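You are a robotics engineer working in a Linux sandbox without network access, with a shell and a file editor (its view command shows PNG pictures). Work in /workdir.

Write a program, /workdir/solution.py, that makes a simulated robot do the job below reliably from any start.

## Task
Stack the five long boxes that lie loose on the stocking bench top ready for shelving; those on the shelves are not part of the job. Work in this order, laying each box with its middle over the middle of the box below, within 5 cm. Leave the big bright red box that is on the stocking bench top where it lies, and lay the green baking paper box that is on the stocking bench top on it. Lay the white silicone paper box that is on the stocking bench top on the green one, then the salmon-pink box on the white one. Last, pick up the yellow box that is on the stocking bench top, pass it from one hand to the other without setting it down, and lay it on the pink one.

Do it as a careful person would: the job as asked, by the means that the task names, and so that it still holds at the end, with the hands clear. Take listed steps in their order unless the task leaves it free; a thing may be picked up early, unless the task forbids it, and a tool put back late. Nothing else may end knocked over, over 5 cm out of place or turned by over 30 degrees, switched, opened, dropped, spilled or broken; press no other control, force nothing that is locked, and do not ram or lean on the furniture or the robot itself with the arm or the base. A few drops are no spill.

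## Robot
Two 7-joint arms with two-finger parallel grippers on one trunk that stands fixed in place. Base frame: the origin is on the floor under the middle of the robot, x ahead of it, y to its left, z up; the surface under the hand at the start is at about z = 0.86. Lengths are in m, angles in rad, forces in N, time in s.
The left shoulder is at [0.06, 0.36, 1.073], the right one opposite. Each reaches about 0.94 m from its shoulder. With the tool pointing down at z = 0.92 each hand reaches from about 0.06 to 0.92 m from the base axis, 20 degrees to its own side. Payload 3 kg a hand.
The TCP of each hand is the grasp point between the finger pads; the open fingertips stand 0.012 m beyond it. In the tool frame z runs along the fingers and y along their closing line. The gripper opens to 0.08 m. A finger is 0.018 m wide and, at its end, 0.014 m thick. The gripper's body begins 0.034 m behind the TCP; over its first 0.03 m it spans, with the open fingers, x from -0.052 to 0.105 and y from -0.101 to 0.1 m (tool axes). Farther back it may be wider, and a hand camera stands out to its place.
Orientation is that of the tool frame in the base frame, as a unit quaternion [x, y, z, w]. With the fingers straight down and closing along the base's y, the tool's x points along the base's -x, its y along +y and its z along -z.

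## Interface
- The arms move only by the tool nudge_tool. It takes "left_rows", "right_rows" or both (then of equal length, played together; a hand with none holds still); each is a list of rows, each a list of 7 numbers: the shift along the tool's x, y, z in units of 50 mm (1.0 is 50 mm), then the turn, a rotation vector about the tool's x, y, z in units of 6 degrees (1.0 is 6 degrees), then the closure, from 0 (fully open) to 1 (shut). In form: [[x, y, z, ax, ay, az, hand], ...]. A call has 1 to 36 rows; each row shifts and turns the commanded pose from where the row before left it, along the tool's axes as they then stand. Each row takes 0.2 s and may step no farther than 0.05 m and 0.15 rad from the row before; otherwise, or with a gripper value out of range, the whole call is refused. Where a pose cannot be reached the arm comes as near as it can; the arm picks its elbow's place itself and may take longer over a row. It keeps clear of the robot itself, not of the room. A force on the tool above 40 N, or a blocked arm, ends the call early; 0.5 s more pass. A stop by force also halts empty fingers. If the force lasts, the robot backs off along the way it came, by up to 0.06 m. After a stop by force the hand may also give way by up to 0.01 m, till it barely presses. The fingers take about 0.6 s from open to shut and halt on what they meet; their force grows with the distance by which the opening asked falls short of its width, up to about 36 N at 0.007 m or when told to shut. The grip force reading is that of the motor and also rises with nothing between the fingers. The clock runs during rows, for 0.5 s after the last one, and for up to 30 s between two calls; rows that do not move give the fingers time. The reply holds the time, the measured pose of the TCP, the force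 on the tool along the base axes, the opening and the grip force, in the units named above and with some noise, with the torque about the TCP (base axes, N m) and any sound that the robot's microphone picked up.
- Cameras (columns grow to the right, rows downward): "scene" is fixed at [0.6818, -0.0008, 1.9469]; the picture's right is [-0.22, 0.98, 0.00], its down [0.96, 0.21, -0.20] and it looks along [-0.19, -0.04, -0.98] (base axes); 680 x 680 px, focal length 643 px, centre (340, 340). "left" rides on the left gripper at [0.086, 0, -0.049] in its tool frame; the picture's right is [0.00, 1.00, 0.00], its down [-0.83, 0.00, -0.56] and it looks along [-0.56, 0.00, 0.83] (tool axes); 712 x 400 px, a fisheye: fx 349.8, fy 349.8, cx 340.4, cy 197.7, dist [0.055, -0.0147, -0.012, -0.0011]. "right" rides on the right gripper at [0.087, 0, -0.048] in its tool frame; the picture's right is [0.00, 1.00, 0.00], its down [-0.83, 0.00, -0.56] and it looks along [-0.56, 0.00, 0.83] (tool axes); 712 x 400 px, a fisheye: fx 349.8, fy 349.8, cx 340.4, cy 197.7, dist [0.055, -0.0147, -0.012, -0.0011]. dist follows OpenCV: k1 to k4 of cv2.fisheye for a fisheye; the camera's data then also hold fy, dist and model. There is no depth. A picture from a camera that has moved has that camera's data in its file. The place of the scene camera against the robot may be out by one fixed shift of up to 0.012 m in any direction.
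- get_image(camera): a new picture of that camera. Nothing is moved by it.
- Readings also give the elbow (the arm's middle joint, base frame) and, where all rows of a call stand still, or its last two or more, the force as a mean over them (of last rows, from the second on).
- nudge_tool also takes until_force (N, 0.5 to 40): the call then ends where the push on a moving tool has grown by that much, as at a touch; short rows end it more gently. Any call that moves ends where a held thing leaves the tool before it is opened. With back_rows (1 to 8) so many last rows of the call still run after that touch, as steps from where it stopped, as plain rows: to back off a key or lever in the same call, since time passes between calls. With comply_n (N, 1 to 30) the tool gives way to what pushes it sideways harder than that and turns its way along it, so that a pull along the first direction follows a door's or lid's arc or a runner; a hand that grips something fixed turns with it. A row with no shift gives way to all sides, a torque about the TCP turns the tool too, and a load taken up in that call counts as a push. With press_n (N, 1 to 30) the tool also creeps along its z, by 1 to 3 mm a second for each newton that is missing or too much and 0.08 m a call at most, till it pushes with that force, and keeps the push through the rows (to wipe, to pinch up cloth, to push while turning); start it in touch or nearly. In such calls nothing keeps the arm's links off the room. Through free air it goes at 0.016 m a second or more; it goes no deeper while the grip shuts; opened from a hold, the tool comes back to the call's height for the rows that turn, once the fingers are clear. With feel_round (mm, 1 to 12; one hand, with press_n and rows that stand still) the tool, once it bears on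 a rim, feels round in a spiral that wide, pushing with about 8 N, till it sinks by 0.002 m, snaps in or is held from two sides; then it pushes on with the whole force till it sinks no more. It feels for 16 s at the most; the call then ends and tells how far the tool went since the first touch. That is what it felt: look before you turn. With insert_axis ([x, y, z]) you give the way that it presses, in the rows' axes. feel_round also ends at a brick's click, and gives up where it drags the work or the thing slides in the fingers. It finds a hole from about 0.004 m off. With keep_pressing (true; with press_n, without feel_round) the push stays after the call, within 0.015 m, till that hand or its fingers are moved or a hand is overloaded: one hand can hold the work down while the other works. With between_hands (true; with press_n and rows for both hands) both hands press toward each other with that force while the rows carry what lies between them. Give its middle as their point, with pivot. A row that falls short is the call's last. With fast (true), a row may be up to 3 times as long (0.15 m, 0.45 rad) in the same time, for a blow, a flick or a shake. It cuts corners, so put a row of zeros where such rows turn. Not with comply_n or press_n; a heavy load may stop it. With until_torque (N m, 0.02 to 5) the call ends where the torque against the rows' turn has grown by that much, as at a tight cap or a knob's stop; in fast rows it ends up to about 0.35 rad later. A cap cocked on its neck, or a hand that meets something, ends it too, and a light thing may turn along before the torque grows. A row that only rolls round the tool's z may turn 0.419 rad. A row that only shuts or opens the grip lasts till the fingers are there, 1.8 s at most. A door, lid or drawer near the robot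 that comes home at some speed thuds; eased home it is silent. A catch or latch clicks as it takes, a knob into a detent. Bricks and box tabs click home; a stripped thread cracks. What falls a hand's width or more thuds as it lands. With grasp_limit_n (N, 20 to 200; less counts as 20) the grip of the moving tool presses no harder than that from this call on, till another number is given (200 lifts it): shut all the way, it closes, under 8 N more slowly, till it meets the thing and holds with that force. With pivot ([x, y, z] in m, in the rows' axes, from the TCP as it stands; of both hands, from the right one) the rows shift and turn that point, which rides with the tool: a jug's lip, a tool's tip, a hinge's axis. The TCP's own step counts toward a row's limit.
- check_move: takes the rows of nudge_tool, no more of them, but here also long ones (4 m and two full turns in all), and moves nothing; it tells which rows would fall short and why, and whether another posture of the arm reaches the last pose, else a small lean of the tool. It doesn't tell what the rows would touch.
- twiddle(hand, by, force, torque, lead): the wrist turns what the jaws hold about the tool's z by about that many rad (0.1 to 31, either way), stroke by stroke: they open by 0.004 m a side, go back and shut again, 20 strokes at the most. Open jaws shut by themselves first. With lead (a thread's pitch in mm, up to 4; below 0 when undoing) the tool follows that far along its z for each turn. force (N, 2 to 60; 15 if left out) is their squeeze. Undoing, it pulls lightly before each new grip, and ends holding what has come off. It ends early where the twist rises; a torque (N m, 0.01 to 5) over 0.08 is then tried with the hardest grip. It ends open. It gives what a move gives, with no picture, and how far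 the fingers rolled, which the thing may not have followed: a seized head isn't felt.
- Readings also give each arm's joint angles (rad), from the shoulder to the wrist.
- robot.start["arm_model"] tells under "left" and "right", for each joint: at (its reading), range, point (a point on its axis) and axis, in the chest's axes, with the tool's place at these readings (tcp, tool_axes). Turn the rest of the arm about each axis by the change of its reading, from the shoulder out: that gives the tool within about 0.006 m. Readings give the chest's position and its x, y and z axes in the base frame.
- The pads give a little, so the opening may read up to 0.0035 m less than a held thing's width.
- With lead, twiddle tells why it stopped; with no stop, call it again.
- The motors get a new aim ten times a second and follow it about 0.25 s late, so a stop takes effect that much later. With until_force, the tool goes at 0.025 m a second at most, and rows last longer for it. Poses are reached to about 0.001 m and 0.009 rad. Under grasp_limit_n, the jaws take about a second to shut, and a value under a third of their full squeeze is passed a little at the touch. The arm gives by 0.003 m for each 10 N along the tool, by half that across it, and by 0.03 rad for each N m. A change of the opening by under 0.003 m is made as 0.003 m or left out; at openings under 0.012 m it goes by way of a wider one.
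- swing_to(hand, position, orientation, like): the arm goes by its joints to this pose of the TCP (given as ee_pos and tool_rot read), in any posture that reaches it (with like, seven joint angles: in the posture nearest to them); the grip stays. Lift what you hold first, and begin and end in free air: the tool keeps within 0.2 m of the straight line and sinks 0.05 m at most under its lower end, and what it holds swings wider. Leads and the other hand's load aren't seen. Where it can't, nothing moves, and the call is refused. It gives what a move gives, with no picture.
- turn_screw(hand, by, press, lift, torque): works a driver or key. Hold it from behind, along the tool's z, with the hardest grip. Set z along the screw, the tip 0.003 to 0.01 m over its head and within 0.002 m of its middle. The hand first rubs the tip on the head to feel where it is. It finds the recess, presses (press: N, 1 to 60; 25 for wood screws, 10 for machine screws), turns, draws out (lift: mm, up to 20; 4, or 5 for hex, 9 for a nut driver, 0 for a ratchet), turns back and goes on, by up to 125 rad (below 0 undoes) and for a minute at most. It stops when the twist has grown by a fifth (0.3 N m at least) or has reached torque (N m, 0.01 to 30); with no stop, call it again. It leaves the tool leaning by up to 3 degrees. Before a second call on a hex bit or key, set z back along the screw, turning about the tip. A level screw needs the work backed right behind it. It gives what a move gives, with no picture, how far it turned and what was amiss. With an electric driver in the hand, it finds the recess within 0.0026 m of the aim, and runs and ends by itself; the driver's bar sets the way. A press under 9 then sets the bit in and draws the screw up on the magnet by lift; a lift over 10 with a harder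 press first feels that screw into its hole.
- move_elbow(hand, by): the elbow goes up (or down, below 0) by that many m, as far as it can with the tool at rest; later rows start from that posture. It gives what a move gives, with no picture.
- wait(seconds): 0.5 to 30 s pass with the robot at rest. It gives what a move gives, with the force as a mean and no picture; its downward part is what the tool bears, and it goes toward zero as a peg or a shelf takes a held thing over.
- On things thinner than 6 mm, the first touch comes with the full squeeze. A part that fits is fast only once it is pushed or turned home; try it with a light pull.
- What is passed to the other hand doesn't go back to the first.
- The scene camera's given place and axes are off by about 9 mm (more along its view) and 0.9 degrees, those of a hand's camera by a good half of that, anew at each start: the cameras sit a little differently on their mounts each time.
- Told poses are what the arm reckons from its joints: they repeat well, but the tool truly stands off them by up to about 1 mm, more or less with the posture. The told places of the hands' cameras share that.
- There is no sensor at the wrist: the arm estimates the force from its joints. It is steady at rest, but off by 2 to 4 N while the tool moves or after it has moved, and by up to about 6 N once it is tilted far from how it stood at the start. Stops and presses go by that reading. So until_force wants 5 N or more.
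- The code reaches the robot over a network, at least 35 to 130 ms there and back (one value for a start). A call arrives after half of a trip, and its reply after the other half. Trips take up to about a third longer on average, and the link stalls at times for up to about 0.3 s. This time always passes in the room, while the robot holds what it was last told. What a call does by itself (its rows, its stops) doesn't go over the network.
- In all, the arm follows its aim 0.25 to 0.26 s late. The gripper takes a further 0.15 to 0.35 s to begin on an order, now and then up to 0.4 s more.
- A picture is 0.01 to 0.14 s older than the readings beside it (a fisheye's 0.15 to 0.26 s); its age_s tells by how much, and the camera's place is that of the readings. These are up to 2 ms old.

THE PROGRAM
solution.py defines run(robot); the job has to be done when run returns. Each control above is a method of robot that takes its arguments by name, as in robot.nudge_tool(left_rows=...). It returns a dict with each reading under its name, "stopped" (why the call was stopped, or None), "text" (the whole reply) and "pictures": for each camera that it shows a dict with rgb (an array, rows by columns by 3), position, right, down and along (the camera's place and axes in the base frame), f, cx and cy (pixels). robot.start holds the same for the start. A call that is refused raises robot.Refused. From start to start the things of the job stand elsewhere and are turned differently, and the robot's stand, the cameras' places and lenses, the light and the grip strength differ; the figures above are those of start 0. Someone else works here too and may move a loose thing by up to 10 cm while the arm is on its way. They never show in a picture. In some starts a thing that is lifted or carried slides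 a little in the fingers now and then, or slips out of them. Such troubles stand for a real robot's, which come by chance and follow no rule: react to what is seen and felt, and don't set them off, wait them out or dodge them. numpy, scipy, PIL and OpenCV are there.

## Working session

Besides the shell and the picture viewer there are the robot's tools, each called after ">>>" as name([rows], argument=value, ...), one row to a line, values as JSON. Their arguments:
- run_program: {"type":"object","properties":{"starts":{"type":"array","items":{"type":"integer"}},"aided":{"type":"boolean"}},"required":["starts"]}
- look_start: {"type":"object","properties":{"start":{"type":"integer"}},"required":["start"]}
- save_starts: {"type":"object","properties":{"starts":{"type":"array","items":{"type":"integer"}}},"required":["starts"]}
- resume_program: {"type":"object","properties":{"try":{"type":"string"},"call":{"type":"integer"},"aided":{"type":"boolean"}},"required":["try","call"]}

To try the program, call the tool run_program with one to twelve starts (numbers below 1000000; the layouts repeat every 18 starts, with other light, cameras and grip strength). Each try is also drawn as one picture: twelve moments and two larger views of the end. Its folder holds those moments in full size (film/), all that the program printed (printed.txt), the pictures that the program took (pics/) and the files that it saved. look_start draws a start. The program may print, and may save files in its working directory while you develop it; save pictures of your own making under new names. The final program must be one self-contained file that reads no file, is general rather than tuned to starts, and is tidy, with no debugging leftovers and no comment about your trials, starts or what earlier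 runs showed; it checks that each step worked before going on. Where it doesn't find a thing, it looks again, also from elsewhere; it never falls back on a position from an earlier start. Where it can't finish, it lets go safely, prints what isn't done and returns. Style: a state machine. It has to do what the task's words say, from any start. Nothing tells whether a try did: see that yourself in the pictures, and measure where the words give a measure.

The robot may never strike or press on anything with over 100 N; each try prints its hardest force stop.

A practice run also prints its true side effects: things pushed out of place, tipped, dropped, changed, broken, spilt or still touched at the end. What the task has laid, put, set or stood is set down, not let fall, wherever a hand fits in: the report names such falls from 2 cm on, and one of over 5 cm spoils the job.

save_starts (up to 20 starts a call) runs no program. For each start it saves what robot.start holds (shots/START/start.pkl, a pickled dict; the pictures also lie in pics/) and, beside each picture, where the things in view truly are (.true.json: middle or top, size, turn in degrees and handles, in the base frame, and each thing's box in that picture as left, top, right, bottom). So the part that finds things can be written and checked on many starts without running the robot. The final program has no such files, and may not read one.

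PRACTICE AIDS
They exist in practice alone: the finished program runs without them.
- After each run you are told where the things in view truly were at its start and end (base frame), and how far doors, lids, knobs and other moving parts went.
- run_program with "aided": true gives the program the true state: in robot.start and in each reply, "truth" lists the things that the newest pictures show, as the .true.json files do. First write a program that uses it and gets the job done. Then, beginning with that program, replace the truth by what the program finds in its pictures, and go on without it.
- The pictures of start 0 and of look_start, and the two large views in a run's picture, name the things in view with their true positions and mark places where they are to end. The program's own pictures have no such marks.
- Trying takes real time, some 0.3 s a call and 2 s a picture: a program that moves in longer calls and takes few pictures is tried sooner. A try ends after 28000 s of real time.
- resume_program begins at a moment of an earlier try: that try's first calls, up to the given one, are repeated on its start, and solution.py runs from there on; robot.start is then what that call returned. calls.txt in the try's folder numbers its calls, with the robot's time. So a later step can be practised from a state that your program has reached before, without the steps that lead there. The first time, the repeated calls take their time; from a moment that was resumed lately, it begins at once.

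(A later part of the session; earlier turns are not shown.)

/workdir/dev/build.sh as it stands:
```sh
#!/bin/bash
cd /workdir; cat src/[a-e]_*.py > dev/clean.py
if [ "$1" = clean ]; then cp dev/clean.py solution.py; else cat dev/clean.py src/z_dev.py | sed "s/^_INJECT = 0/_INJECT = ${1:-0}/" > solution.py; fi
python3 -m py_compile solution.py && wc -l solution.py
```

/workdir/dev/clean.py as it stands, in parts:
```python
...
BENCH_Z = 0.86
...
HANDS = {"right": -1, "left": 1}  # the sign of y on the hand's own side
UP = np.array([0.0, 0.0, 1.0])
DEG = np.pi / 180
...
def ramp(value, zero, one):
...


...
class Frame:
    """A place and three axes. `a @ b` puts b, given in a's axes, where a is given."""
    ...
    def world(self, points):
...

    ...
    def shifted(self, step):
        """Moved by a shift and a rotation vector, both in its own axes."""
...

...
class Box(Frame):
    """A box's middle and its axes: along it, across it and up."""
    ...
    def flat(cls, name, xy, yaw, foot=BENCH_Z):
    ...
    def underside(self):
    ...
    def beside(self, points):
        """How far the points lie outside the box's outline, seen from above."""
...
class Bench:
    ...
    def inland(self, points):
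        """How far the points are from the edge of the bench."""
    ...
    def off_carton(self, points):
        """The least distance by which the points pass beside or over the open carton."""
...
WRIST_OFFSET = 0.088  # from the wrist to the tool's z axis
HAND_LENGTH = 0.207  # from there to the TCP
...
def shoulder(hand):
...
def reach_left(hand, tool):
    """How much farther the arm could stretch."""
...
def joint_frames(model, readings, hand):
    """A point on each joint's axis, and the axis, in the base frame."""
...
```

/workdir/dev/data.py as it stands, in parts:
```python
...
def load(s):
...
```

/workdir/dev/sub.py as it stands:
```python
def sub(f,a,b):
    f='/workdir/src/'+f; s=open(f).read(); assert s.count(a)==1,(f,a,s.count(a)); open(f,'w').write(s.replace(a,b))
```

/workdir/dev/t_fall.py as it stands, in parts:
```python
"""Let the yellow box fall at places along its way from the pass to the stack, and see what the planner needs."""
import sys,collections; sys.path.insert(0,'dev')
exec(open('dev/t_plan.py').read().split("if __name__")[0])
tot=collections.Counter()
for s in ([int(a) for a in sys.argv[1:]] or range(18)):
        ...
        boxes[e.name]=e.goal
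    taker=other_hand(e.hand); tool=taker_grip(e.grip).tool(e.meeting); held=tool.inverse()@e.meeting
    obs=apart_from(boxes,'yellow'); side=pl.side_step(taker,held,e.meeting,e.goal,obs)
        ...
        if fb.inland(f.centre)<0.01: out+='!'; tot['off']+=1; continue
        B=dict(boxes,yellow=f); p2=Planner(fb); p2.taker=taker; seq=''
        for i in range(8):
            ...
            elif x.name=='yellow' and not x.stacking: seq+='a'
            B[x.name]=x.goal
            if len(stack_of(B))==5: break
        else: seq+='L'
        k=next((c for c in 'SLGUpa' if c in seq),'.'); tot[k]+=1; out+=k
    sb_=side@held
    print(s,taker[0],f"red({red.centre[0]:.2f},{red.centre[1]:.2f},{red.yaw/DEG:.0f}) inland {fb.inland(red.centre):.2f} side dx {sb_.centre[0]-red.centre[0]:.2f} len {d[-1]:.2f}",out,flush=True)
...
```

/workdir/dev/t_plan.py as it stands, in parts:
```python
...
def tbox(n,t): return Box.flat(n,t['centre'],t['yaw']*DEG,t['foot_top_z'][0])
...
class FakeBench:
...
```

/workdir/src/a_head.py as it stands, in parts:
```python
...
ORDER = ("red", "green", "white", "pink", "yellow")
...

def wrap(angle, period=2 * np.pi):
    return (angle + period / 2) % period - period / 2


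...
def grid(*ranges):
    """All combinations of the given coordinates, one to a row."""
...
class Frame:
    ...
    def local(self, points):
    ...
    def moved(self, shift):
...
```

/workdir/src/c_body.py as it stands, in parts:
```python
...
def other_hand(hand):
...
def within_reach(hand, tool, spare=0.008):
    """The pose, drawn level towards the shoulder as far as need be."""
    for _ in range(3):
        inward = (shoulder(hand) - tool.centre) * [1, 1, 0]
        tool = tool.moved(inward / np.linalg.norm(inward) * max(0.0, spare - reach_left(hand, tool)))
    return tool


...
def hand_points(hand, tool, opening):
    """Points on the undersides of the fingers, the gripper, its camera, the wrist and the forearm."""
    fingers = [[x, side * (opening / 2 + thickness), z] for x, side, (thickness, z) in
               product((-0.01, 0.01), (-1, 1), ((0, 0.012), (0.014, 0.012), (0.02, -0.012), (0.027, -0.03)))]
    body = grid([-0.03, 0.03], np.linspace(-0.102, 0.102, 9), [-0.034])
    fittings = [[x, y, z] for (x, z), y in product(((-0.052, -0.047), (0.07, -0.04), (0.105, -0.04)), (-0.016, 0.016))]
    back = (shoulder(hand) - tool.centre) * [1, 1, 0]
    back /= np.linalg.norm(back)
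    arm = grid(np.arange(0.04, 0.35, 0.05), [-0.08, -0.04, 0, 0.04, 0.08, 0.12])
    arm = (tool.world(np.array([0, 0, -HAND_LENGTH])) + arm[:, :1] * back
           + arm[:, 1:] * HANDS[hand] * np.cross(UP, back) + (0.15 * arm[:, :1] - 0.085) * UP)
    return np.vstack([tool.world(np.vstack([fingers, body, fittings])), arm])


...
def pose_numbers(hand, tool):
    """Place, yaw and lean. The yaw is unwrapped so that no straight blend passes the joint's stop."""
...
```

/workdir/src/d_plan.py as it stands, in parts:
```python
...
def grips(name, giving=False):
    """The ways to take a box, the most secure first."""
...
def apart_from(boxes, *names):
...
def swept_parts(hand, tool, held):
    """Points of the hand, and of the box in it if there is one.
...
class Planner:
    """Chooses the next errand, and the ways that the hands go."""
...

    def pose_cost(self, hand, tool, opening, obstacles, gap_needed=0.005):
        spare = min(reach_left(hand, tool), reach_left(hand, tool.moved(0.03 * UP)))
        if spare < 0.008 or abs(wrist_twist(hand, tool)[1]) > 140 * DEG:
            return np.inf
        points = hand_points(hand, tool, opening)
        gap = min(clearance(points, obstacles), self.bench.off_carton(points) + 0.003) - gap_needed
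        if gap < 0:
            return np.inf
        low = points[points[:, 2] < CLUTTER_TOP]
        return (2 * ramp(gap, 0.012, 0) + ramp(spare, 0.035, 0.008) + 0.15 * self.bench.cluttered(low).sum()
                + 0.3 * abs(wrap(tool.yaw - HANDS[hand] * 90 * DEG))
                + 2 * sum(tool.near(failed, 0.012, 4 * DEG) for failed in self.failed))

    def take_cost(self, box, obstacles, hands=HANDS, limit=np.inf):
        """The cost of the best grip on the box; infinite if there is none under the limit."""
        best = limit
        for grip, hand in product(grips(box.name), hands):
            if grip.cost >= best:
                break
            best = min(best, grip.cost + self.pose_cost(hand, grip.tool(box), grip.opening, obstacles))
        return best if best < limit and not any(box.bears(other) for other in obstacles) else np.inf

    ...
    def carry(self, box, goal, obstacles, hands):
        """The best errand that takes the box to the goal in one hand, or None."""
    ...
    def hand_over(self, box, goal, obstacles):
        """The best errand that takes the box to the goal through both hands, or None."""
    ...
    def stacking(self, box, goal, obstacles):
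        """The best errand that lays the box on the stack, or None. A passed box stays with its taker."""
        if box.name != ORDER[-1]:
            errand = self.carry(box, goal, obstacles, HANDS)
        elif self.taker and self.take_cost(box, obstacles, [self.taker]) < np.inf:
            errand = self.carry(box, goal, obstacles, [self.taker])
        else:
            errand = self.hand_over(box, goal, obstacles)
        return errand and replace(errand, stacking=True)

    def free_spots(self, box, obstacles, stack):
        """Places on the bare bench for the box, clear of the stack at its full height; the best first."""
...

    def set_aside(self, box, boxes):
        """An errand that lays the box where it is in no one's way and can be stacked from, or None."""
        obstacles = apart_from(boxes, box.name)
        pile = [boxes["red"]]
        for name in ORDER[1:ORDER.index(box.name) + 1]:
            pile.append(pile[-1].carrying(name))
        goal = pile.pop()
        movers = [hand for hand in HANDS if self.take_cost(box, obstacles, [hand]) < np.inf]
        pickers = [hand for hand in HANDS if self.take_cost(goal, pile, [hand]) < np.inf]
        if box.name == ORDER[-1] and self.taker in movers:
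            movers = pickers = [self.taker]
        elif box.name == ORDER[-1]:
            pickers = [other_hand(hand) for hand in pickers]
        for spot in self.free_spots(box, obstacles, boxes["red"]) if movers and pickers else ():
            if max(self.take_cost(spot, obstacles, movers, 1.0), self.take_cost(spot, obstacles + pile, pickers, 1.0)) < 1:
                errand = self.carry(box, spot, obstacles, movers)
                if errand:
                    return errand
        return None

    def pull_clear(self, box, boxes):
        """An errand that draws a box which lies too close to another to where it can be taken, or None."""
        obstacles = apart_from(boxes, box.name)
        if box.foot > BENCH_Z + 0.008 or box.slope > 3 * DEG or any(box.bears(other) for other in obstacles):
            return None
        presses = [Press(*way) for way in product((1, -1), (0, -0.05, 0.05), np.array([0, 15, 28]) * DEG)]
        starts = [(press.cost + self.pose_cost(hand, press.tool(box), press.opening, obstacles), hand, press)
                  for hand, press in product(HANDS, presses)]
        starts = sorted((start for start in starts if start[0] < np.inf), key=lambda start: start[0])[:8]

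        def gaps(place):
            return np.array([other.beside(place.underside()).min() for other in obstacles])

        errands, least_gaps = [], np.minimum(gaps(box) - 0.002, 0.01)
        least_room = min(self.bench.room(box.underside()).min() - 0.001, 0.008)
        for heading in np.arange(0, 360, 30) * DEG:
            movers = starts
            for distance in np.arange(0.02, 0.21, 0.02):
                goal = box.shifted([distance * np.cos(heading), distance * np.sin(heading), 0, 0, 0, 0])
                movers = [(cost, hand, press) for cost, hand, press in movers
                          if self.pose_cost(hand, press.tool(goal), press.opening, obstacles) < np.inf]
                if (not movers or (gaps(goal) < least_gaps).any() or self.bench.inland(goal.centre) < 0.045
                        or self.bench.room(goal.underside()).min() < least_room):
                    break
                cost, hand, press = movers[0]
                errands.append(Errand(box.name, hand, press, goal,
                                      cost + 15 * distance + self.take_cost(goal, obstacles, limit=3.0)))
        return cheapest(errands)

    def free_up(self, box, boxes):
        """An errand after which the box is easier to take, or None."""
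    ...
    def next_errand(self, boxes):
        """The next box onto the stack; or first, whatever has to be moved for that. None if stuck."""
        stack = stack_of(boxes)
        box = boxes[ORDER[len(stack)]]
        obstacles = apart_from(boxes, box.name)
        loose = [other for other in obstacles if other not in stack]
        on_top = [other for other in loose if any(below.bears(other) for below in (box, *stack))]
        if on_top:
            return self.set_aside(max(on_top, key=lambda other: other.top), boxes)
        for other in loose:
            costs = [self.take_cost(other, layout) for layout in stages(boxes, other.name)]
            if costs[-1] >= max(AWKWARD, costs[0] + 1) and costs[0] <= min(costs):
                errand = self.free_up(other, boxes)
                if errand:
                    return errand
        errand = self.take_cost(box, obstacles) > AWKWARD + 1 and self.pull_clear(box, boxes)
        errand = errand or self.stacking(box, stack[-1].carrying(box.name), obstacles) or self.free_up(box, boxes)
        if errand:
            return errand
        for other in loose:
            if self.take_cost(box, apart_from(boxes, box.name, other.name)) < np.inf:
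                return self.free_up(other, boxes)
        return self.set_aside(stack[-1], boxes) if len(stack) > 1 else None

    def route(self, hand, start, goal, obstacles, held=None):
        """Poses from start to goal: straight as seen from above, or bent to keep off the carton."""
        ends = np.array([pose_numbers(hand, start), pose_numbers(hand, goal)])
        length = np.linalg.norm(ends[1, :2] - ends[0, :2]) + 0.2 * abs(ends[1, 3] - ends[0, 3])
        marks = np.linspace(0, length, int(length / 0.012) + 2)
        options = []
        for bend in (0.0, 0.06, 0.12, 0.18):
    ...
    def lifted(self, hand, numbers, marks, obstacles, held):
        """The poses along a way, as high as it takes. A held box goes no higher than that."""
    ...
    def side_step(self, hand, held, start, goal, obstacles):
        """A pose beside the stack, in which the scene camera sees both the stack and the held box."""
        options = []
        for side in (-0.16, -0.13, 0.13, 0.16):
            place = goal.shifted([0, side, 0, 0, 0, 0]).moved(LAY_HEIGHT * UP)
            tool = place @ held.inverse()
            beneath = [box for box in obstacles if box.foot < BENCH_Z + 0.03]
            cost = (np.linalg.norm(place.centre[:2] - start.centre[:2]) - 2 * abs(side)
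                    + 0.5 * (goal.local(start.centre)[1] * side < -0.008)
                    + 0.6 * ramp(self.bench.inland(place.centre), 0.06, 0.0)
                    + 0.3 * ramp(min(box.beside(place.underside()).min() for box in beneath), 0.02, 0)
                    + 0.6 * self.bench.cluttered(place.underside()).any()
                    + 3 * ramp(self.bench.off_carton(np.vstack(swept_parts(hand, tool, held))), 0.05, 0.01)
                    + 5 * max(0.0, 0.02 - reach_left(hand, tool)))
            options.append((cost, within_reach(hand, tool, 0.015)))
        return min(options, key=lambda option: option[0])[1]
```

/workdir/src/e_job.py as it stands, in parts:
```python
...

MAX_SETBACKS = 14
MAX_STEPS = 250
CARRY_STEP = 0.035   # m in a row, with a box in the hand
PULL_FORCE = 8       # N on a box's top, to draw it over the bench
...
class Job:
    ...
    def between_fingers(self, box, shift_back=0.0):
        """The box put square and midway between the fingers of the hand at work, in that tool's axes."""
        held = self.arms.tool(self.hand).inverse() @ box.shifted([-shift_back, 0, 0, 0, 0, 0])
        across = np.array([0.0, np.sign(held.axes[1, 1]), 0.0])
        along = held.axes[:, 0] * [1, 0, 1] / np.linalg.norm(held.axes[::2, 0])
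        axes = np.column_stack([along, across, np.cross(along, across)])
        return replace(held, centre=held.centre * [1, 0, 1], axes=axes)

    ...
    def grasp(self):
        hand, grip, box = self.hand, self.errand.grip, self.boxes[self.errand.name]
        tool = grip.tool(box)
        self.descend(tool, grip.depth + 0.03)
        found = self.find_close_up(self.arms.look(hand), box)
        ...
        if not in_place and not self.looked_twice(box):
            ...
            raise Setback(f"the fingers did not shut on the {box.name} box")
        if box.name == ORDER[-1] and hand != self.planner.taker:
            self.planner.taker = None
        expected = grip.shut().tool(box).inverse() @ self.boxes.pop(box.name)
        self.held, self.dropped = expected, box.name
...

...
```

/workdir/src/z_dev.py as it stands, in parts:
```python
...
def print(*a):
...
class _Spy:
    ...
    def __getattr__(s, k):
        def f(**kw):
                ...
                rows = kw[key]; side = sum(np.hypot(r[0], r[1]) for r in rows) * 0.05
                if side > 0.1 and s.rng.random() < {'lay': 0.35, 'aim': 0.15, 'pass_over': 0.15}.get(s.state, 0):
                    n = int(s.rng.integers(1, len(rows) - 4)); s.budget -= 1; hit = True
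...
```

```bash
cd /workdir; cat > dev/t_arm.py <<'E'
exec(open('/workdir/dev/clean.py').read())
import glob,pickle
rows=[]
for f in glob.glob('runs/0[12]*/calls.pkl'):
    calls=pickle.load(open(f,'rb')); M=calls[0][2].get('arm_model')
    if not M: continue
    for k,kw,r in calls:
        if k!='nudge_tool': continue
        for h in HANDS:
            if h+'_rows' not in kw or r[h+'_ee_pos'][2]>1.06: continue
            T=Frame(np.array(r[h+'_ee_pos']),Rotation.from_quat(r[h+'_tool_rot']).as_matrix())
            fr=joint_frames(M[h],r,h); E=fr[3][0]; W,hinge=fr[5]
            top=T.world(np.array([0,0,-HAND_LENGTH])); b=shoulder(h)-top; b-=T.axes[:,2]*(b@T.axes[:,2]); Wm=top+WRIST_OFFSET*b/np.linalg.norm(b)
            back=(shoulder(h)-Wm)*[1,1,0]; back/=np.linalg.norm(back); lat=HANDS[h]*np.cross(UP,back)
            v=E-W; rows.append((reach_left(h,T),v[2]/max(1e-3,v@back),v@lat,*((W-Wm)@np.array([back,lat,UP]).T),(-HANDS[h]*hinge)@UP,(-HANDS[h]*hinge)@lat,HANDS[h],v[2]))
R=np.array(rows); print(len(R)); np.set_printoptions(precision=2,suppress=True,linewidth=200)
for a,b in zip([0,.015,.03,.05,.08,.12,.16,.2,.3],[.015,.03,.05,.08,.12,.16,.2,.3,1]):
    m=(R[:,0]>=a)&(R[:,0]<b)
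    if m.any(): print(a,b,m.sum(),'slope',np.percentile(R[m,1],[0,3,50]),'lat',np.percentile(R[m,2],[0,50,100]),'W err',np.abs(R[m,3:6]).max(0),'bulge z',np.percentile(R[m,6],[0,3,50,100]))
E
python3 dev/t_arm.py
```

```text
3537
0 0.015 99 slope [-0.14 -0.14 -0.09] lat [-0.02  0.    0.02] W err [0.   0.01 0.  ] bulge z [-0.11 -0.11  0.    0.13]
0.015 0.03 176 slope [-0.08 -0.04  0.15] lat [-0.02  0.01  0.03] W err [0.   0.02 0.  ] bulge z [-0.11 -0.05  0.    0.16]
0.03 0.05 150 slope [-0.    0.01  0.21] lat [-0.05  0.01  0.04] W err [0.   0.02 0.01] bulge z [-0.07 -0.01  0.    0.24]
0.05 0.08 166 slope [0.04 0.09 0.28] lat [-0.06  0.01  0.04] W err [0.   0.03 0.01] bulge z [-0.46 -0.1   0.    0.24]
0.08 0.12 239 slope [0.04 0.16 0.38] lat [-0.11  0.01  0.04] W err [0.01 0.04 0.02] bulge z [-0.47 -0.11  0.    0.24]
0.12 0.16 329 slope [0.18 0.23 0.43] lat [-0.11  0.01  0.06] W err [0.01 0.04 0.  ] bulge z [-0.01 -0.01  0.    0.24]
0.16 0.2 467 slope [0.25 0.3  0.47] lat [-0.13  0.    0.06] W err [0.01 0.03 0.01] bulge z [-0.01 -0.01  0.    0.24]
0.2 0.3 678 slope [0.13 0.35 0.55] lat [-0.18 -0.    0.05] W err [0.02 0.05 0.01] bulge z [-0.25 -0.01  0.    0.25]
0.3 1 1233 slope [0.18 0.34 0.83] lat [-0.19 -0.01  0.04] W err [0.01 0.05 0.01] bulge z [-0.18 -0.01  0.    0.26]
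```

```bash
cd /workdir; cat >> dev/t_arm.py <<'E'
rows=[]
for f in glob.glob('runs/0[12]*/calls.pkl'):
    calls=pickle.load(open(f,'rb')); M=calls[0][2].get('arm_model')
    if not M: continue
    for k,kw,r in calls:
        if k!='nudge_tool': continue
        for h in HANDS:
            if h+'_rows' not in kw or r[h+'_ee_pos'][2]>1.1: continue
            T=Frame(np.array(r[h+'_ee_pos']),Rotation.from_quat(r[h+'_tool_rot']).as_matrix())
            fr=joint_frames(M[h],r,h); a=fr[4][1]; a=a*np.sign(a@(fr[3][0]-fr[5][0]))
            rows.append((reach_left(h,T),a[2]/np.hypot(*a[:2])))
R=np.array(rows)
for a,b in zip([0,.015,.03,.05,.08,.12,.16,.2,.3],[.015,.03,.05,.08,.12,.16,.2,.3,1]):
    m=(R[:,0]>=a)&(R[:,0]<b); print(a,b,'axis slope',np.percentile(R[m,1],[0,3,50]))
E
python3 dev/t_arm.py | tail -9
```

```text
0 0.015 axis slope [-0.03  0.05  0.11]
0.015 0.03 axis slope [0.08 0.1  0.35]
0.03 0.05 axis slope [0.14 0.2  0.42]
0.05 0.08 axis slope [0.21 0.26 0.52]
0.08 0.12 axis slope [0.2  0.34 0.62]
0.12 0.16 axis slope [0.36 0.41 0.65]
0.16 0.2 axis slope [0.41 0.51 0.74]
0.2 0.3 axis slope [0.26 0.51 0.83]
0.3 1 axis slope [0.32 0.56 1.23]
```

```bash
cd /workdir; python3 - <<'E'
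exec(open('dev/sub.py').read())
sub('c_body.py','''    back = (shoulder(hand) - tool.centre) * [1, 1, 0]
    back /= np.linalg.norm(back)
    arm = grid(np.arange(0.04, 0.35, 0.05), [-0.08, -0.04, 0, 0.04, 0.08, 0.12])
    arm = (tool.world(np.array([0, 0, -HAND_LENGTH])) + arm[:, :1] * back
           + arm[:, 1:] * HANDS[hand] * np.cross(UP, back) + (0.15 * arm[:, :1] - 0.085) * UP)
''','''    wrist = tool.world(WRIST_OFFSET * unit(tool.local(shoulder(hand)) * [1, 1, 0]) - [0, 0, HAND_LENGTH])
    back = unit((shoulder(hand) - wrist) * [1, 1, 0])
    rise = np.clip(0.06 + 2.5 * reach_left(hand, tool), 0.06, 0.45)
    along, aside = np.hsplit(grid(np.arange(-0.05, 0.27, 0.05), [-0.08, -0.04, 0, 0.04, 0.08, 0.12]), 2)
    arm = wrist + along * back + aside * HANDS[hand] * np.cross(UP, back) + (rise * np.maximum(along, 0) - 0.075) * UP
''')
sub('a_head.py','''def wrap(angle''','''def unit(vector):
    return vector / np.linalg.norm(vector)


def wrap(angle''')
sub('c_body.py','''        inward = (shoulder(hand) - tool.centre) * [1, 1, 0]
        tool = tool.moved(inward / np.linalg.norm(inward) * max(0.0, spare - reach_left(hand, tool)))
''','''        inward = unit((shoulder(hand) - tool.centre) * [1, 1, 0])
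        tool = tool.moved(inward * max(0.0, spare - reach_left(hand, tool)))
''')
sub('e_job.py','''        along = held.axes[:, 0] * [1, 0, 1] / np.linalg.norm(held.axes[::2, 0])
''','''        along = unit(held.axes[:, 0] * [1, 0, 1])
''')
# taker only
sub('d_plan.py','''    def pose_cost(self,''','''    def hands_for(self, box):
        """A box that has been passed stays with its taker."""
        return [self.taker] if self.taker and box.name == ORDER[-1] else list(HANDS)

    def pose_cost(self,''')
sub('d_plan.py','''    def take_cost(self, box, obstacles, hands=HANDS, limit=np.inf):
        """The cost of the best grip on the box; infinite if there is none under the limit."""
        best = limit
        for grip, hand in product(grips(box.name), hands):
''','''    def take_cost(self, box, obstacles, hands=None, limit=np.inf):
        """The cost of the best grip on the box; infinite if there is none under the limit."""
        best = limit
        for grip, hand in product(grips(box.name), hands or self.hands_for(box)):
''')
sub('d_plan.py','''        """The best errand that lays the box on the stack, or None. A passed box stays with its taker."""
        if box.name != ORDER[-1]:
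            errand = self.carry(box, goal, obstacles, HANDS)
        elif self.taker and self.take_cost(box, obstacles, [self.taker]) < np.inf:
            errand = self.carry(box, goal, obstacles, [self.taker])
        else:
            errand = self.hand_over(box, goal, obstacles)
''','''        """The best errand that lays the box on the stack, or None."""
        if box.name == ORDER[-1] and not self.taker:
            errand = self.hand_over(box, goal, obstacles)
        else:
            errand = self.carry(box, goal, obstacles, self.hands_for(box))
''')
sub('d_plan.py','''        movers = [hand for hand in HANDS if self.take_cost(box, obstacles, [hand]) < np.inf]
        pickers = [hand for hand in HANDS if self.take_cost(goal, pile, [hand]) < np.inf]
        if box.name == ORDER[-1] and self.taker in movers:
            movers = pickers = [self.taker]
        elif box.name == ORDER[-1]:
            pickers = [other_hand(hand) for hand in pickers]
''','''        movers = [hand for hand in self.hands_for(box) if self.take_cost(box, obstacles, [hand]) < np.inf]
        pickers = [hand for hand in self.hands_for(box) if self.take_cost(goal, pile, [hand]) < np.inf]
        if box.name == ORDER[-1] and not self.taker:
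            pickers = [other_hand(hand) for hand in pickers]
''')
sub('d_plan.py','''for hand, press in product(HANDS, presses)]''','''for hand, press in product(self.hands_for(box), presses)]''')
E
dev/build.sh; python3 dev/t_plan.py; (time python3 dev/t_fall.py 0 1 2 3 > /tmp/f1.txt) 2>&1 | grep real & python3 dev/t_fall.py 8 9 11 14 15 17 5; wait; cat /tmp/f1.txt
```

```text
1761 solution.py
0  wR>(0.82,-0.36,-90)[0.038,0.015,0.080,0,0]c5.9 gRc0.1 wRc1.1 pL>(0.64,0.16,-105)c0.3 pRc0.7 yL@(0.53,0.00)c3.4 1.5s
1  gR[0,0.015,0.080,0,0]c1.2 wRc0.6 pL>(0.70,0.08,-90)[0,0.019,0.080,0,0]c0.6 pR[0.02,0.023,0.080,0,0]c0.8 yL@(0.50,0.08)c4.2 1.0s
2  gR[0,0.019,0.080,0,0]c3.2 wRc1.4 pL[0.02,0.023,0.080,0,0]c1.4 yL@(0.50,0.24)c4.0 0.6s
3  wR>(0.82,-0.42,-90)[0,0.015,0.080,0,0]c3.1 gRc0.3 wRc1.0 pL>(0.50,-0.18,-90)c0.0 pRc0.0 yL@(0.53,0.00)c3.4 1.8s
4  gRc0.4 wR[0.02,0.023,0.080,0,0]c2.8 pRc0.5 yL@(0.50,0.00)c3.3 0.3s
5  gR[-0.02,0.023,0.080,0,0]c1.1 wRc0.6 pRc0.8 yL@(0.44,0.04)c3.7 0.2s
6  gRc0.0 wRc0.8 pR[0,0.023,0.080,0,11]c3.4 yL@(0.47,0.00)c3.3 0.1s
7  wR>(0.72,-0.38,90)[0.02,0.015,0.080,0,0]c3.8 gRc0.8 wRc0.9 pRc0.2 yL@(0.38,0.00)c4.2 1.1s
8  gLc0.2 wR[0,0.023,0.080,0,-5]c2.8 pLc0.9 yL@(0.53,0.16)c3.6 0.2s
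9  gR[0,0.019,0.080,0,0]c1.5 wRc0.4 pR[0,0.023,0.080,0,11]c3.8 yL@(0.53,0.16)c3.3 0.3s
10  gL[0,0.015,0.080,0,0]c1.3 wRc0.5 pLc0.0 yR@(0.53,0.32)c3.7 0.1s
11  gRc0.1 wRc0.7 pLc0.0 yR@(0.38,0.00)c3.4 0.1s
12  gR[0,0.015,0.080,0,0]c1.3 wRc1.0 pRc0.0 yL@(0.38,0.00)c3.6 0.2s
13  gR[0,0.015,0.080,0,0]c1.4 wRc0.8 pL[0.03,0.023,0.080,0,0]c1.4 yL@(0.47,0.00)c3.3 0.2s
14  gRc0.1 wR[0,0.023,0.080,0,5]c2.5 pL>(0.56,0.00,-90)c0.7 pRc0.3 yL@(0.59,0.08)c3.3 0.7s
15  wR>(0.56,0.06,90)[0,0.015,0.080,0,5]c4.0 gRc0.1 wR[0,0.019,0.080,0,0]c0.8 pR[0.03,0.023,0.080,0,0]c1.8 yL@(0.50,0.00)c3.3 1.0s
16  gR[0,0.019,0.080,0,0]c1.6 wR[-0.02,0.023,0.080,0,0]c1.4 pLc0.1 yL@(0.44,0.32)c3.6 0.2s
17  gRc0.3 wRc1.8 pL[0.038,0.018,0.080,8,0]c3.0 yL@(0.44,0.16)c3.4 0.3s
8 r red(0.66,-0.10,-109) inland 0.26 side dx -0.15 len 0.72 ...........ppp
9 r red(0.55,-0.31,-94) inland 0.15 side dx 0.13 len 0.97 .......pUUUUUUUUUUU
11 l red(0.54,-0.09,-90) inland 0.24 side dx -0.16 len 0.60 .........pp^
14 r red(0.70,-0.31,82) inland 0.25 side dx -0.16 len 1.04 .................ppL^
15 r red(0.66,-0.38,-86) inland 0.31 side dx -0.16 len 0.94 ...............ppL^
17 r red(0.59,-0.25,105) inland 0.28 side dx -0.15 len 1.04 ........pp.......ppL^
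5 r red(0.59,-0.29,-90) inland 0.24 side dx -0.16 len 0.99 ................ppU^
Counter({'.': 90, 'p': 16, 'U': 12, 'L': 3})
real	4m15.786s
0 r red(0.67,-0.25,78) inland 0.27 side dx -0.16 len 0.73 ...........ppp^
1 r red(0.57,-0.36,94) inland 0.21 side dx 0.16 len 1.10 ........ppppUUUUUUUUL^
2 r red(0.59,-0.20,102) inland 0.24 side dx 0.16 len 1.10 ........UUUUUUUUUUUUL^
3 r red(0.68,-0.18,88) inland 0.28 side dx -0.16 len 0.72 ...........ppp
Counter({'.': 38, 'U': 20, 'p': 10, 'L': 2})
```

```bash
cd /workdir; python3 - <<'E'
s=open('dev/t_fall.py').read()
s=s.replace("p2.taker=taker; seq=''","p2.taker=taker; seq=''; det=sb(f)")
s=s.replace("            B[x.name]=x.goal\n","            det+=f\" | {x.name[0]}{x.hand[0]}{'P' if isinstance(x.grip,Press) else 'S' if x.stacking else 'A'}({x.goal.centre[0]:.2f},{x.goal.centre[1]:.2f},{x.goal.yaw/DEG:.0f})c{x.cost:.1f}\"\n            B[x.name]=x.goal\n")
s=s.replace("tot[k]+=1; out+=k","tot[k]+=1; out+=k\n        if k in os.environ.get('SHOW',''): print('   ',k,det)")
s=s.replace("import sys,","import os,sys,").replace("tot=collections","def sb(b): return f'({b.centre[0]:.3f},{b.centre[1]:.3f},{b.yaw/DEG:.0f})'\ntot=collections")
open('dev/t_fall.py','w').write(s)
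E
SHOW=LU python3 dev/t_fall.py 14 17 5 > /tmp/f1.txt & SHOW=LU python3 dev/t_fall.py 2; wait; cat /tmp/f1.txt
```

```text
    U (0.641,0.010,-83) | prA(0.78,-0.20,-90)c1.0 | yrA(0.62,0.16,-60)c3.7 | prS(0.59,-0.20,-78)c1.0 | yrS(0.59,-0.20,-78)c1.3
    U (0.663,-0.027,-82) | prA(0.44,-0.32,-90)c0.1 | yrP(0.70,-0.02,-82)c3.4 | yrA(0.62,0.16,-60)c2.9 | prS(0.59,-0.20,-78)c0.1 | yrS(0.59,-0.20,-78)c1.3
    U (0.680,-0.054,-81) | prA(0.44,-0.32,-90)c0.1 | yrP(0.72,-0.07,-81)c3.0 | yrA(0.62,0.16,-60)c2.7 | prS(0.59,-0.20,-78)c0.1 | yrS(0.59,-0.20,-78)c1.3
    U (0.702,-0.091,-80) | prA(0.44,-0.32,-90)c0.1 | yrA(0.62,0.16,-60)c5.1 | prS(0.59,-0.20,-78)c0.1 | yrS(0.59,-0.20,-78)c1.3
    U (0.725,-0.128,-79) | prA(0.44,-0.32,-90)c0.1 | yrA(0.62,0.16,-60)c2.5 | prS(0.59,-0.20,-78)c0.1 | yrS(0.59,-0.20,-78)c1.3
    U (0.748,-0.165,-78) | prA(0.44,-0.32,-90)c0.1 | yrA(0.62,0.16,-60)c2.8 | prS(0.59,-0.20,-78)c0.1 | yrS(0.59,-0.20,-78)c1.3
    U (0.748,-0.165,-78) | prA(0.44,-0.32,-90)c0.1 | yrA(0.62,0.16,-60)c2.8 | prS(0.59,-0.20,-78)c0.1 | yrS(0.59,-0.20,-78)c1.3
    U (0.748,-0.165,-78) | prA(0.44,-0.32,-90)c0.1 | yrA(0.62,0.16,-60)c2.8 | prS(0.59,-0.20,-78)c0.1 | yrS(0.59,-0.20,-78)c1.3
    U (0.748,-0.165,-78) | prA(0.44,-0.32,-90)c0.1 | yrA(0.62,0.16,-60)c2.8 | prS(0.59,-0.20,-78)c0.1 | yrS(0.59,-0.20,-78)c1.3
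    U (0.748,-0.165,-78) | prA(0.44,-0.32,-90)c0.1 | yrA(0.62,0.16,-60)c2.8 | prS(0.59,-0.20,-78)c0.1 | yrS(0.59,-0.20,-78)c1.3
    U (0.725,-0.169,-78) | prA(0.44,-0.32,-90)c0.1 | yrA(0.62,0.16,-60)c3.5 | prS(0.59,-0.20,-78)c0.1 | yrS(0.59,-0.20,-78)c1.3
    U (0.692,-0.177,-78) | prA(0.44,-0.32,-90)c0.1 | yrP(0.73,-0.17,-78)c3.4 | yrA(0.62,0.16,-60)c2.6 | prS(0.59,-0.20,-78)c0.1 | yrS(0.59,-0.20,-78)c1.3
    L (0.658,-0.184,-78) | prA(0.44,-0.32,-90)c0.1 | prS(0.59,-0.20,-78)c0.1 | prA(0.44,-0.32,-90)c0.1 | prS(0.59,-0.20,-78)c0.1 | prA(0.44,-0.32,-90)c0.1 | prS(0.59,-0.20,-78)c0.1 | prA(0.44,-0.32,-90)c0.1 | prS(0.59,-0.20,-78)c0.1
2 r red(0.59,-0.20,102) inland 0.24 side dx 0.16 len 1.10 ........UUUUUUUUUUUUL^
Counter({'U': 12, '.': 8, 'L': 1})
    L (0.645,-0.302,82) | prA(0.52,-0.26,-90)c0.3 | prS(0.70,-0.31,-98)c0.3 | prA(0.52,-0.26,-90)c0.3 | prS(0.70,-0.31,-98)c0.3 | prA(0.52,-0.26,-90)c0.3 | prS(0.70,-0.31,-98)c0.3 | prA(0.52,-0.26,-90)c0.3 | prS(0.70,-0.31,-98)c0.3
14 r red(0.70,-0.31,82) inland 0.25 side dx -0.16 len 1.04 .................ppL^
    L (0.532,-0.268,-75) | prA(0.42,-0.36,-75)c0.3 | prS(0.59,-0.25,-75)c0.3 | prA(0.42,-0.36,-75)c0.3 | prS(0.59,-0.25,-75)c0.3 | prA(0.42,-0.36,-75)c0.3 | prS(0.59,-0.25,-75)c0.3 | prA(0.42,-0.36,-75)c0.3 | prS(0.59,-0.25,-75)c0.3
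17 r red(0.59,-0.25,105) inland 0.28 side dx -0.15 len 1.04 ........pp.......ppL^
    U (0.536,-0.290,-90) | prA(0.78,-0.32,-90)c0.9 | yrP(0.44,-0.29,-90)c4.8 | prS(0.59,-0.29,-90)c0.9 | yrS(0.59,-0.29,-90)c0.3
5 r red(0.59,-0.29,-90) inland 0.24 side dx -0.16 len 0.99 ................ppU^
Counter({'.': 48, 'p': 8, 'L': 2, 'U': 1})
```

```bash
cd /workdir; python3 - <<'E'
exec(open('dev/sub.py').read())
sub('d_plan.py','''np.array([0, 15, 28]) * DEG)]''','''np.array([0, 15, 28, 36]) * DEG)]''')
sub('d_plan.py','''        for other in loose:
            if self.take_cost(box, apart_from(boxes, box.name, other.name)) < np.inf:
                return self.free_up(other, boxes)
        return self.set_aside(stack[-1], boxes) if len(stack) > 1 else None

    def route(self, hand, start, goal, obstacles, held=None):
        """Poses from start to goal: straight as seen from above, or bent to keep off the carton."""
        ends = np.array([pose_numbers(hand, start), pose_numbers(hand, goal)])
        length = np.linalg.norm(ends[1, :2] - ends[0, :2]) + 0.2 * abs(ends[1, 3] - ends[0, 3])
        marks = np.linspace(0, length, int(length / 0.012) + 2)
        options = []
        for bend in (0.0, 0.06, 0.12, 0.18):
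            numbers = np.linspace(*ends, len(marks))
            numbers[:, 0] -= np.minimum(bend, np.minimum(marks, length - marks))
            poses = self.lifted(hand, numbers, marks, obstacles, held)
            gaps = [self.bench.off_carton(part) for pose in poses for part in swept_parts(hand, pose, held)]
            options.append((np.sum(ramp(np.array(gaps), 0.035, -0.035) ** 2) + bend, poses))
            if min(gaps) > 0.035:
                break
        return min(options, key=lambda option: option[0])[1] + [goal]
''','''        for other in loose + stack[1:][-1:]:
            rest = {each.name: each for each in apart_from(boxes, other.name)}
            if self.take_cost(box, apart_from(rest, box.name)) < np.inf or self.pull_clear(box, rest):
                errand = errand or self.free_up(other, boxes)
        if not errand and self.taker:
            self.taker = None
            return self.next_errand(boxes)
        return errand

    def risk(self, hand, tool, obstacles, held):
        """The cost of a metre's travel here: by the carton, or where a held box had better not fall."""
        parts = swept_parts(hand, tool, held)
        cost = sum(80 * ramp(self.bench.off_carton(part), 0.035, -0.035) ** 2 for part in parts)
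        if held:
            gap = min((box.beside(parts[1]).min() for box in obstacles), default=1.0)
            cost += ramp(gap, 0.06, 0.0) + 10 * ramp(self.bench.inland(tool.world(held.centre)), 0.06, 0.0)
        return cost

    def route(self, hand, start, goal, obstacles, held=None):
        """Poses from start to goal: straight as seen from above, or bent where that is safer."""
        ends = np.array([pose_numbers(hand, start), pose_numbers(hand, goal)])
        length = np.linalg.norm(ends[1, :2] - ends[0, :2]) + 0.2 * abs(ends[1, 3] - ends[0, 3])
        marks = np.linspace(0, length, int(length / 0.012) + 2)
        best, best_cost = None, np.inf
        for bend in (0.0, 0.06, -0.06, 0.12, 0.18):
            if abs(bend) >= best_cost:
                break
            numbers = np.linspace(*ends, len(marks))
            numbers[:, 0] -= np.sign(bend) * np.minimum(abs(bend), np.minimum(marks, length - marks))
            strides = np.maximum(np.linalg.norm(np.gradient(numbers[:, :2], axis=0), axis=1), marks[1])
            poses = self.lifted(hand, numbers, marks, obstacles, held)
            cost = abs(bend) + strides @ [self.risk(hand, pose, obstacles, held) for pose in poses]
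            if cost < best_cost:
                best, best_cost = poses, cost
        return best + [goal]
''')
sub('d_plan.py','''        """A pose beside the stack, in which the scene camera sees both the stack and the held box."""
''','''        """A pose beside the stack, in which the scene camera sees both the stack and the held box.

        Should the box slip out there, it had best fall where it can be taken again.
        """
''')
sub('d_plan.py','''            beneath = [box for box in obstacles if box.foot < BENCH_Z + 0.03]
            cost = (np.linalg.norm(place.centre[:2] - start.centre[:2]) - 2 * abs(side)
                    + 0.5 * (goal.local(start.centre)[1] * side < -0.008)
                    + 0.6 * ramp(self.bench.inland(place.centre), 0.06, 0.0)
                    + 0.3 * ramp(min(box.beside(place.underside()).min() for box in beneath), 0.02, 0)
''','''            fallen = Box.flat(place.name, place.centre, place.yaw)
            cost = (np.linalg.norm(place.centre[:2] - start.centre[:2]) - 2 * abs(side)
                    + 0.5 * (goal.local(start.centre)[1] * side < -0.008)
                    + 2 * ramp(self.bench.inland(place.centre), 0.07, 0.01)
                    + 0.3 * ramp(min(box.beside(place.underside()).min() for box in obstacles), 0.02, 0)
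                    + 0.4 * (self.take_cost(fallen, obstacles, limit=2.5) == np.inf)
''')
s=open('dev/t_fall.py').read()
s=s.replace("taker=other_hand(e.hand);","taker=pl.taker=other_hand(e.hand);")
open('dev/t_fall.py','w').write(s)
E
dev/build.sh; SHOW=LUGS python3 dev/t_fall.py 14 17 5 10 16 > /tmp/f1.txt & SHOW=LUGS python3 dev/t_fall.py 1 2 9; wait; cat /tmp/f1.txt
```

```text
1780 solution.py
    U (0.745,-0.318,94) | prA(0.42,-0.42,-90)c0.4 | yrA(0.70,-0.02,90)c0.6 | prS(0.57,-0.36,-86)c0.4 | yrS(0.57,-0.36,94)c1.2
    U (0.726,-0.349,94) | prA(0.42,-0.42,-90)c0.4 | yrA(0.70,-0.02,90)c0.8 | prS(0.57,-0.36,-86)c0.4 | yrS(0.57,-0.36,94)c1.2
    U (0.726,-0.349,94) | prA(0.42,-0.42,-90)c0.4 | yrA(0.70,-0.02,90)c0.8 | prS(0.57,-0.36,-86)c0.4 | yrS(0.57,-0.36,94)c1.2
    U (0.726,-0.349,94) | prA(0.42,-0.42,-90)c0.4 | yrA(0.70,-0.02,90)c0.8 | prS(0.57,-0.36,-86)c0.4 | yrS(0.57,-0.36,94)c1.2
    U (0.726,-0.349,94) | prA(0.42,-0.42,-90)c0.4 | yrA(0.70,-0.02,90)c0.8 | prS(0.57,-0.36,-86)c0.4 | yrS(0.57,-0.36,94)c1.2
    U (0.726,-0.349,94) | prA(0.42,-0.42,-90)c0.4 | yrA(0.70,-0.02,90)c0.8 | prS(0.57,-0.36,-86)c0.4 | yrS(0.57,-0.36,94)c1.2
    U (0.726,-0.349,94) | prA(0.42,-0.42,-90)c0.4 | yrA(0.70,-0.02,90)c0.8 | prS(0.57,-0.36,-86)c0.4 | yrS(0.57,-0.36,94)c1.2
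    U (0.703,-0.350,94) | prA(0.42,-0.42,-90)c0.4 | yrA(0.66,-0.04,105)c3.0 | prS(0.57,-0.36,-86)c0.4 | yrS(0.57,-0.36,94)c1.1
    U (0.669,-0.353,94) | prA(0.76,-0.20,-90)c0.9 | yrP(0.65,-0.15,94)c6.8 | yrA(0.66,-0.02,90)c2.8 | prS(0.57,-0.36,-86)c0.7 | yrS(0.57,-0.36,94)c0.4
    L (0.634,-0.355,94) | prA(0.78,-0.34,-90)c0.9 | prS(0.57,-0.36,-86)c0.9 | prA(0.78,-0.34,-90)c0.9 | prS(0.57,-0.36,-86)c0.9 | prA(0.78,-0.34,-90)c0.9 | prS(0.57,-0.36,-86)c0.9 | prA(0.78,-0.34,-90)c0.9 | prS(0.57,-0.36,-86)c0.9
1 r red(0.57,-0.36,94) inland 0.21 side dx 0.16 len 1.30 .........ppppppUUUUUUUUUL^
2 r red(0.59,-0.20,102) inland 0.24 side dx -0.16 len 1.10 .........pp........pp^
    U (0.671,-0.096,-92) | prA(0.76,-0.40,-105)c0.2 | yrA(0.66,0.02,-75)c1.7 | prS(0.55,-0.31,-94)c0.2 | yrS(0.55,-0.31,-94)c1.2
    U (0.692,-0.163,-93) | prA(0.82,-0.34,-90)c0.8 | yrP(0.73,-0.10,-93)c1.9 | yrA(0.66,0.02,-75)c0.5 | prS(0.55,-0.31,-94)c0.6 | yrS(0.55,-0.31,-94)c1.2
    U (0.709,-0.219,-93) | prA(0.82,-0.34,-90)c0.8 | yrA(0.66,0.02,-75)c1.5 | prS(0.55,-0.31,-94)c0.6 | yrS(0.55,-0.31,-94)c1.2
    U (0.716,-0.241,-93) | prA(0.82,-0.34,-90)c0.8 | yrA(0.66,0.02,-75)c2.0 | prS(0.55,-0.31,-94)c0.6 | yrS(0.55,-0.31,-94)c1.2
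    U (0.723,-0.263,-94) | prA(0.82,-0.44,-90)c0.8 | yrA(0.66,0.02,-75)c2.1 | prS(0.55,-0.31,-94)c0.6 | yrS(0.55,-0.31,-94)c1.2
    U (0.706,-0.286,-94) | prA(0.82,-0.34,-90)c0.8 | yrA(0.66,0.02,-75)c1.5 | prS(0.55,-0.31,-94)c0.6 | yrS(0.55,-0.31,-94)c1.2
    U (0.689,-0.308,-94) | prA(0.82,-0.36,-90)c0.8 | yrA(0.66,0.02,-75)c2.8 | prS(0.55,-0.31,-94)c0.6 | yrS(0.55,-0.31,-94)c1.2
    U (0.681,-0.319,-94) | prA(0.82,-0.36,-90)c0.8 | yrP(0.70,-0.33,-94)c2.1 | yrA(0.66,0.02,-75)c1.5 | prS(0.55,-0.31,-94)c0.6 | yrS(0.55,-0.31,-94)c1.2
    U (0.681,-0.319,-94) | prA(0.82,-0.36,-90)c0.8 | yrP(0.70,-0.33,-94)c2.1 | yrA(0.66,0.02,-75)c1.5 | prS(0.55,-0.31,-94)c0.6 | yrS(0.55,-0.31,-94)c1.2
    U (0.669,-0.318,-94) | prA(0.82,-0.32,-90)c0.6 | yrP(0.70,-0.34,-94)c2.4 | yrA(0.66,0.02,-75)c1.5 | prS(0.55,-0.31,-94)c0.6 | yrS(0.55,-0.31,-94)c1.2
    U (0.645,-0.317,-94) | prA(0.78,-0.34,-90)c0.2 | yrP(0.66,-0.12,-94)c6.0 | yrA(0.66,0.02,-75)c2.3 | prS(0.55,-0.31,-94)c0.0 | yrS(0.55,-0.31,-94)c1.2
    U (0.641,-0.316,-94) | prA(0.78,-0.34,-90)c0.2 | yrP(0.68,-0.41,-94)c4.7 | yrA(0.66,0.02,-75)c2.5 | prS(0.55,-0.31,-94)c0.0 | yrS(0.55,-0.31,-94)c1.2
9 r red(0.55,-0.31,-94) inland 0.15 side dx 0.13 len 1.18 .........pUpUUUUUUUUUUU^
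Counter({'.': 35, 'U': 21, 'p': 12, 'L': 1})
14 r red(0.70,-0.31,82) inland 0.25 side dx -0.16 len 1.04 .................ppp^
17 r red(0.59,-0.25,105) inland 0.28 side dx -0.15 len 1.09 ..................ppp^
5 r red(0.59,-0.29,-90) inland 0.24 side dx -0.16 len 0.99 ................ppp^
10 l red(0.60,-0.13,-91) inland 0.20 side dx -0.13 len 0.85 .......pppp...pp^
16 r red(0.52,-0.14,99) inland 0.22 side dx -0.16 len 1.16 ..........pp........ppp
Counter({'.': 79, 'p': 20})
```

```bash
cd /workdir; cat > /tmp/a.py <<'E'
import sys; sys.path.insert(0,'dev')
exec(open('dev/t_plan.py').read().split("if __name__")[0])
s=1
st,th=load(s); boxes={n:tbox(n,t) for n,t in th.items()}; fb=FakeBench(boxes['pink'].centre[:2]); pl=Planner(fb)
while True:
    e=pl.next_errand(boxes)
    if e.meeting: break
    boxes[e.name]=e.goal
taker=pl.taker=other_hand(e.hand); obs=apart_from(boxes,'yellow')
for side in (-0.16,-0.13,0.13,0.16):
    p=e.goal.shifted([0,side,0,0,0,0]); f=Box.flat('yellow',p.centre,p.yaw)
    print(side,p.centre,fb.inland(p.centre),pl.take_cost(f,obs),e.goal.local(e.meeting.centre)[1]*side)
E
python3 /tmp/a.py
```

```text
-0.16 [ 0.72561025 -0.34883896  1.11      ] 0.29816103579906006 inf -0.005623420619157306
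-0.13 [ 0.69568333 -0.35093166  1.11      ] 0.2960683415867363 inf -0.0045690292530653105
0.13 [ 0.43631667 -0.36906834  1.11      ] 0.08431667346622285 4.31516214390508 0.0045690292530653105
0.16 [ 0.40638975 -0.37116104  1.11      ] 0.0543897519584281 0.020943951023931984 0.005623420619157306
```

```bash
cd /workdir; python3 - <<'E'
exec(open('dev/sub.py').read())
sub('d_plan.py','''                    + 0.4 * (self.take_cost(fallen, obstacles, limit=2.5) == np.inf)
''','''                    + 0.08 * min(self.take_cost(fallen, obstacles, limit=5.0), 7.0)
''')
sub('d_plan.py','''for side in (-0.16, -0.13, 0.13, 0.16):''','''for side in (-0.16, -0.145, -0.13, 0.13, 0.145, 0.16):''')
sub('d_plan.py','''    def set_aside(self, box, boxes):''','''    def set_aside(self, box, boxes, keep_clear=()):''')
sub('d_plan.py','''        for spot in self.free_spots(box, obstacles, boxes["red"]) if movers and pickers else ():''','''        for spot in self.free_spots(box, [*obstacles, *keep_clear], boxes["red"]) if movers and pickers else ():''')
sub('d_plan.py','''        for other in loose + stack[1:][-1:]:
            rest = {each.name: each for each in apart_from(boxes, other.name)}
            if self.take_cost(box, apart_from(rest, box.name)) < np.inf or self.pull_clear(box, rest):
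                errand = errand or self.free_up(other, boxes)
        if not errand and self.taker:
            self.taker = None
            return self.next_errand(boxes)
        return errand
''','''        for other in loose + stack[1:][-1:]:
            rest = {each.name: each for each in apart_from(boxes, other.name)}
            freeing = self.free_up(box, rest)
            errand = freeing and (self.set_aside(other, boxes, [freeing.goal]) or self.pull_clear(other, boxes))
            if errand:
                return errand
        if self.taker:
            self.taker = None
            return self.next_errand(boxes)
        return None
''')
E
dev/build.sh; SHOW=LUGS python3 dev/t_fall.py 0 3 4 6 7 8 11 12 13 15 > /tmp/f1.txt & SHOW=LGS python3 dev/t_fall.py 1 9; wait; cat /tmp/f1.txt
```

```text
1782 solution.py
1 r red(0.57,-0.36,94) inland 0.21 side dx -0.14 len 0.99 ..........pp.....pp^
9 r red(0.55,-0.31,-94) inland 0.15 side dx 0.14 len 1.26 .........pppUUUUUUUUUUUU^
Counter({'.': 24, 'U': 12, 'p': 7})
0 r red(0.67,-0.25,78) inland 0.27 side dx -0.16 len 0.73 ...........ppp^
3 r red(0.68,-0.18,88) inland 0.28 side dx -0.16 len 0.72 ...........ppp
4 r red(0.67,-0.48,98) inland 0.26 side dx -0.16 len 1.05 ..................pp^
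6 r red(0.64,-0.29,-90) inland 0.24 side dx -0.16 len 0.80 .............pp^
7 r red(0.54,-0.29,-90) inland 0.24 side dx -0.16 len 0.80 .............pp^
8 r red(0.66,-0.10,-109) inland 0.26 side dx -0.15 len 0.72 ...........ppp
11 l red(0.54,-0.09,-90) inland 0.24 side dx -0.16 len 0.60 .........pp^
12 r red(0.54,-0.29,-90) inland 0.24 side dx -0.16 len 0.80 .............pp^
13 r red(0.64,-0.14,-90) inland 0.24 side dx -0.16 len 0.65 ..........pp^
15 r red(0.66,-0.38,-86) inland 0.31 side dx -0.16 len 0.94 ...............ppp^
Counter({'.': 124, 'p': 24})
```

```bash
cd /workdir; python3 - <<'E'
exec(open('dev/sub.py').read())
sub('e_job.py','''        if box.name == ORDER[-1] and hand != self.planner.taker:
            self.planner.taker = None
''','')
sub('e_job.py','''MAX_SETBACKS = 14
MAX_STEPS = 250
''','''MAX_SETBACKS = 30
MAX_STEPS = 500
''')
s=open('src/z_dev.py').read()
s=s.replace("{'lay': 0.35, 'aim': 0.15, 'pass_over': 0.15}.get(s.state, 0):","{'lay': 0.6, 'aim': 0.1}.get(s.state, 0) * {'yellow': 1.6, 'pink': 0.5}.get(j.held.name, 0.2):")
open('src/z_dev.py','w').write(s)
E
dev/build.sh 3
```

```text
1780 solution.py
```

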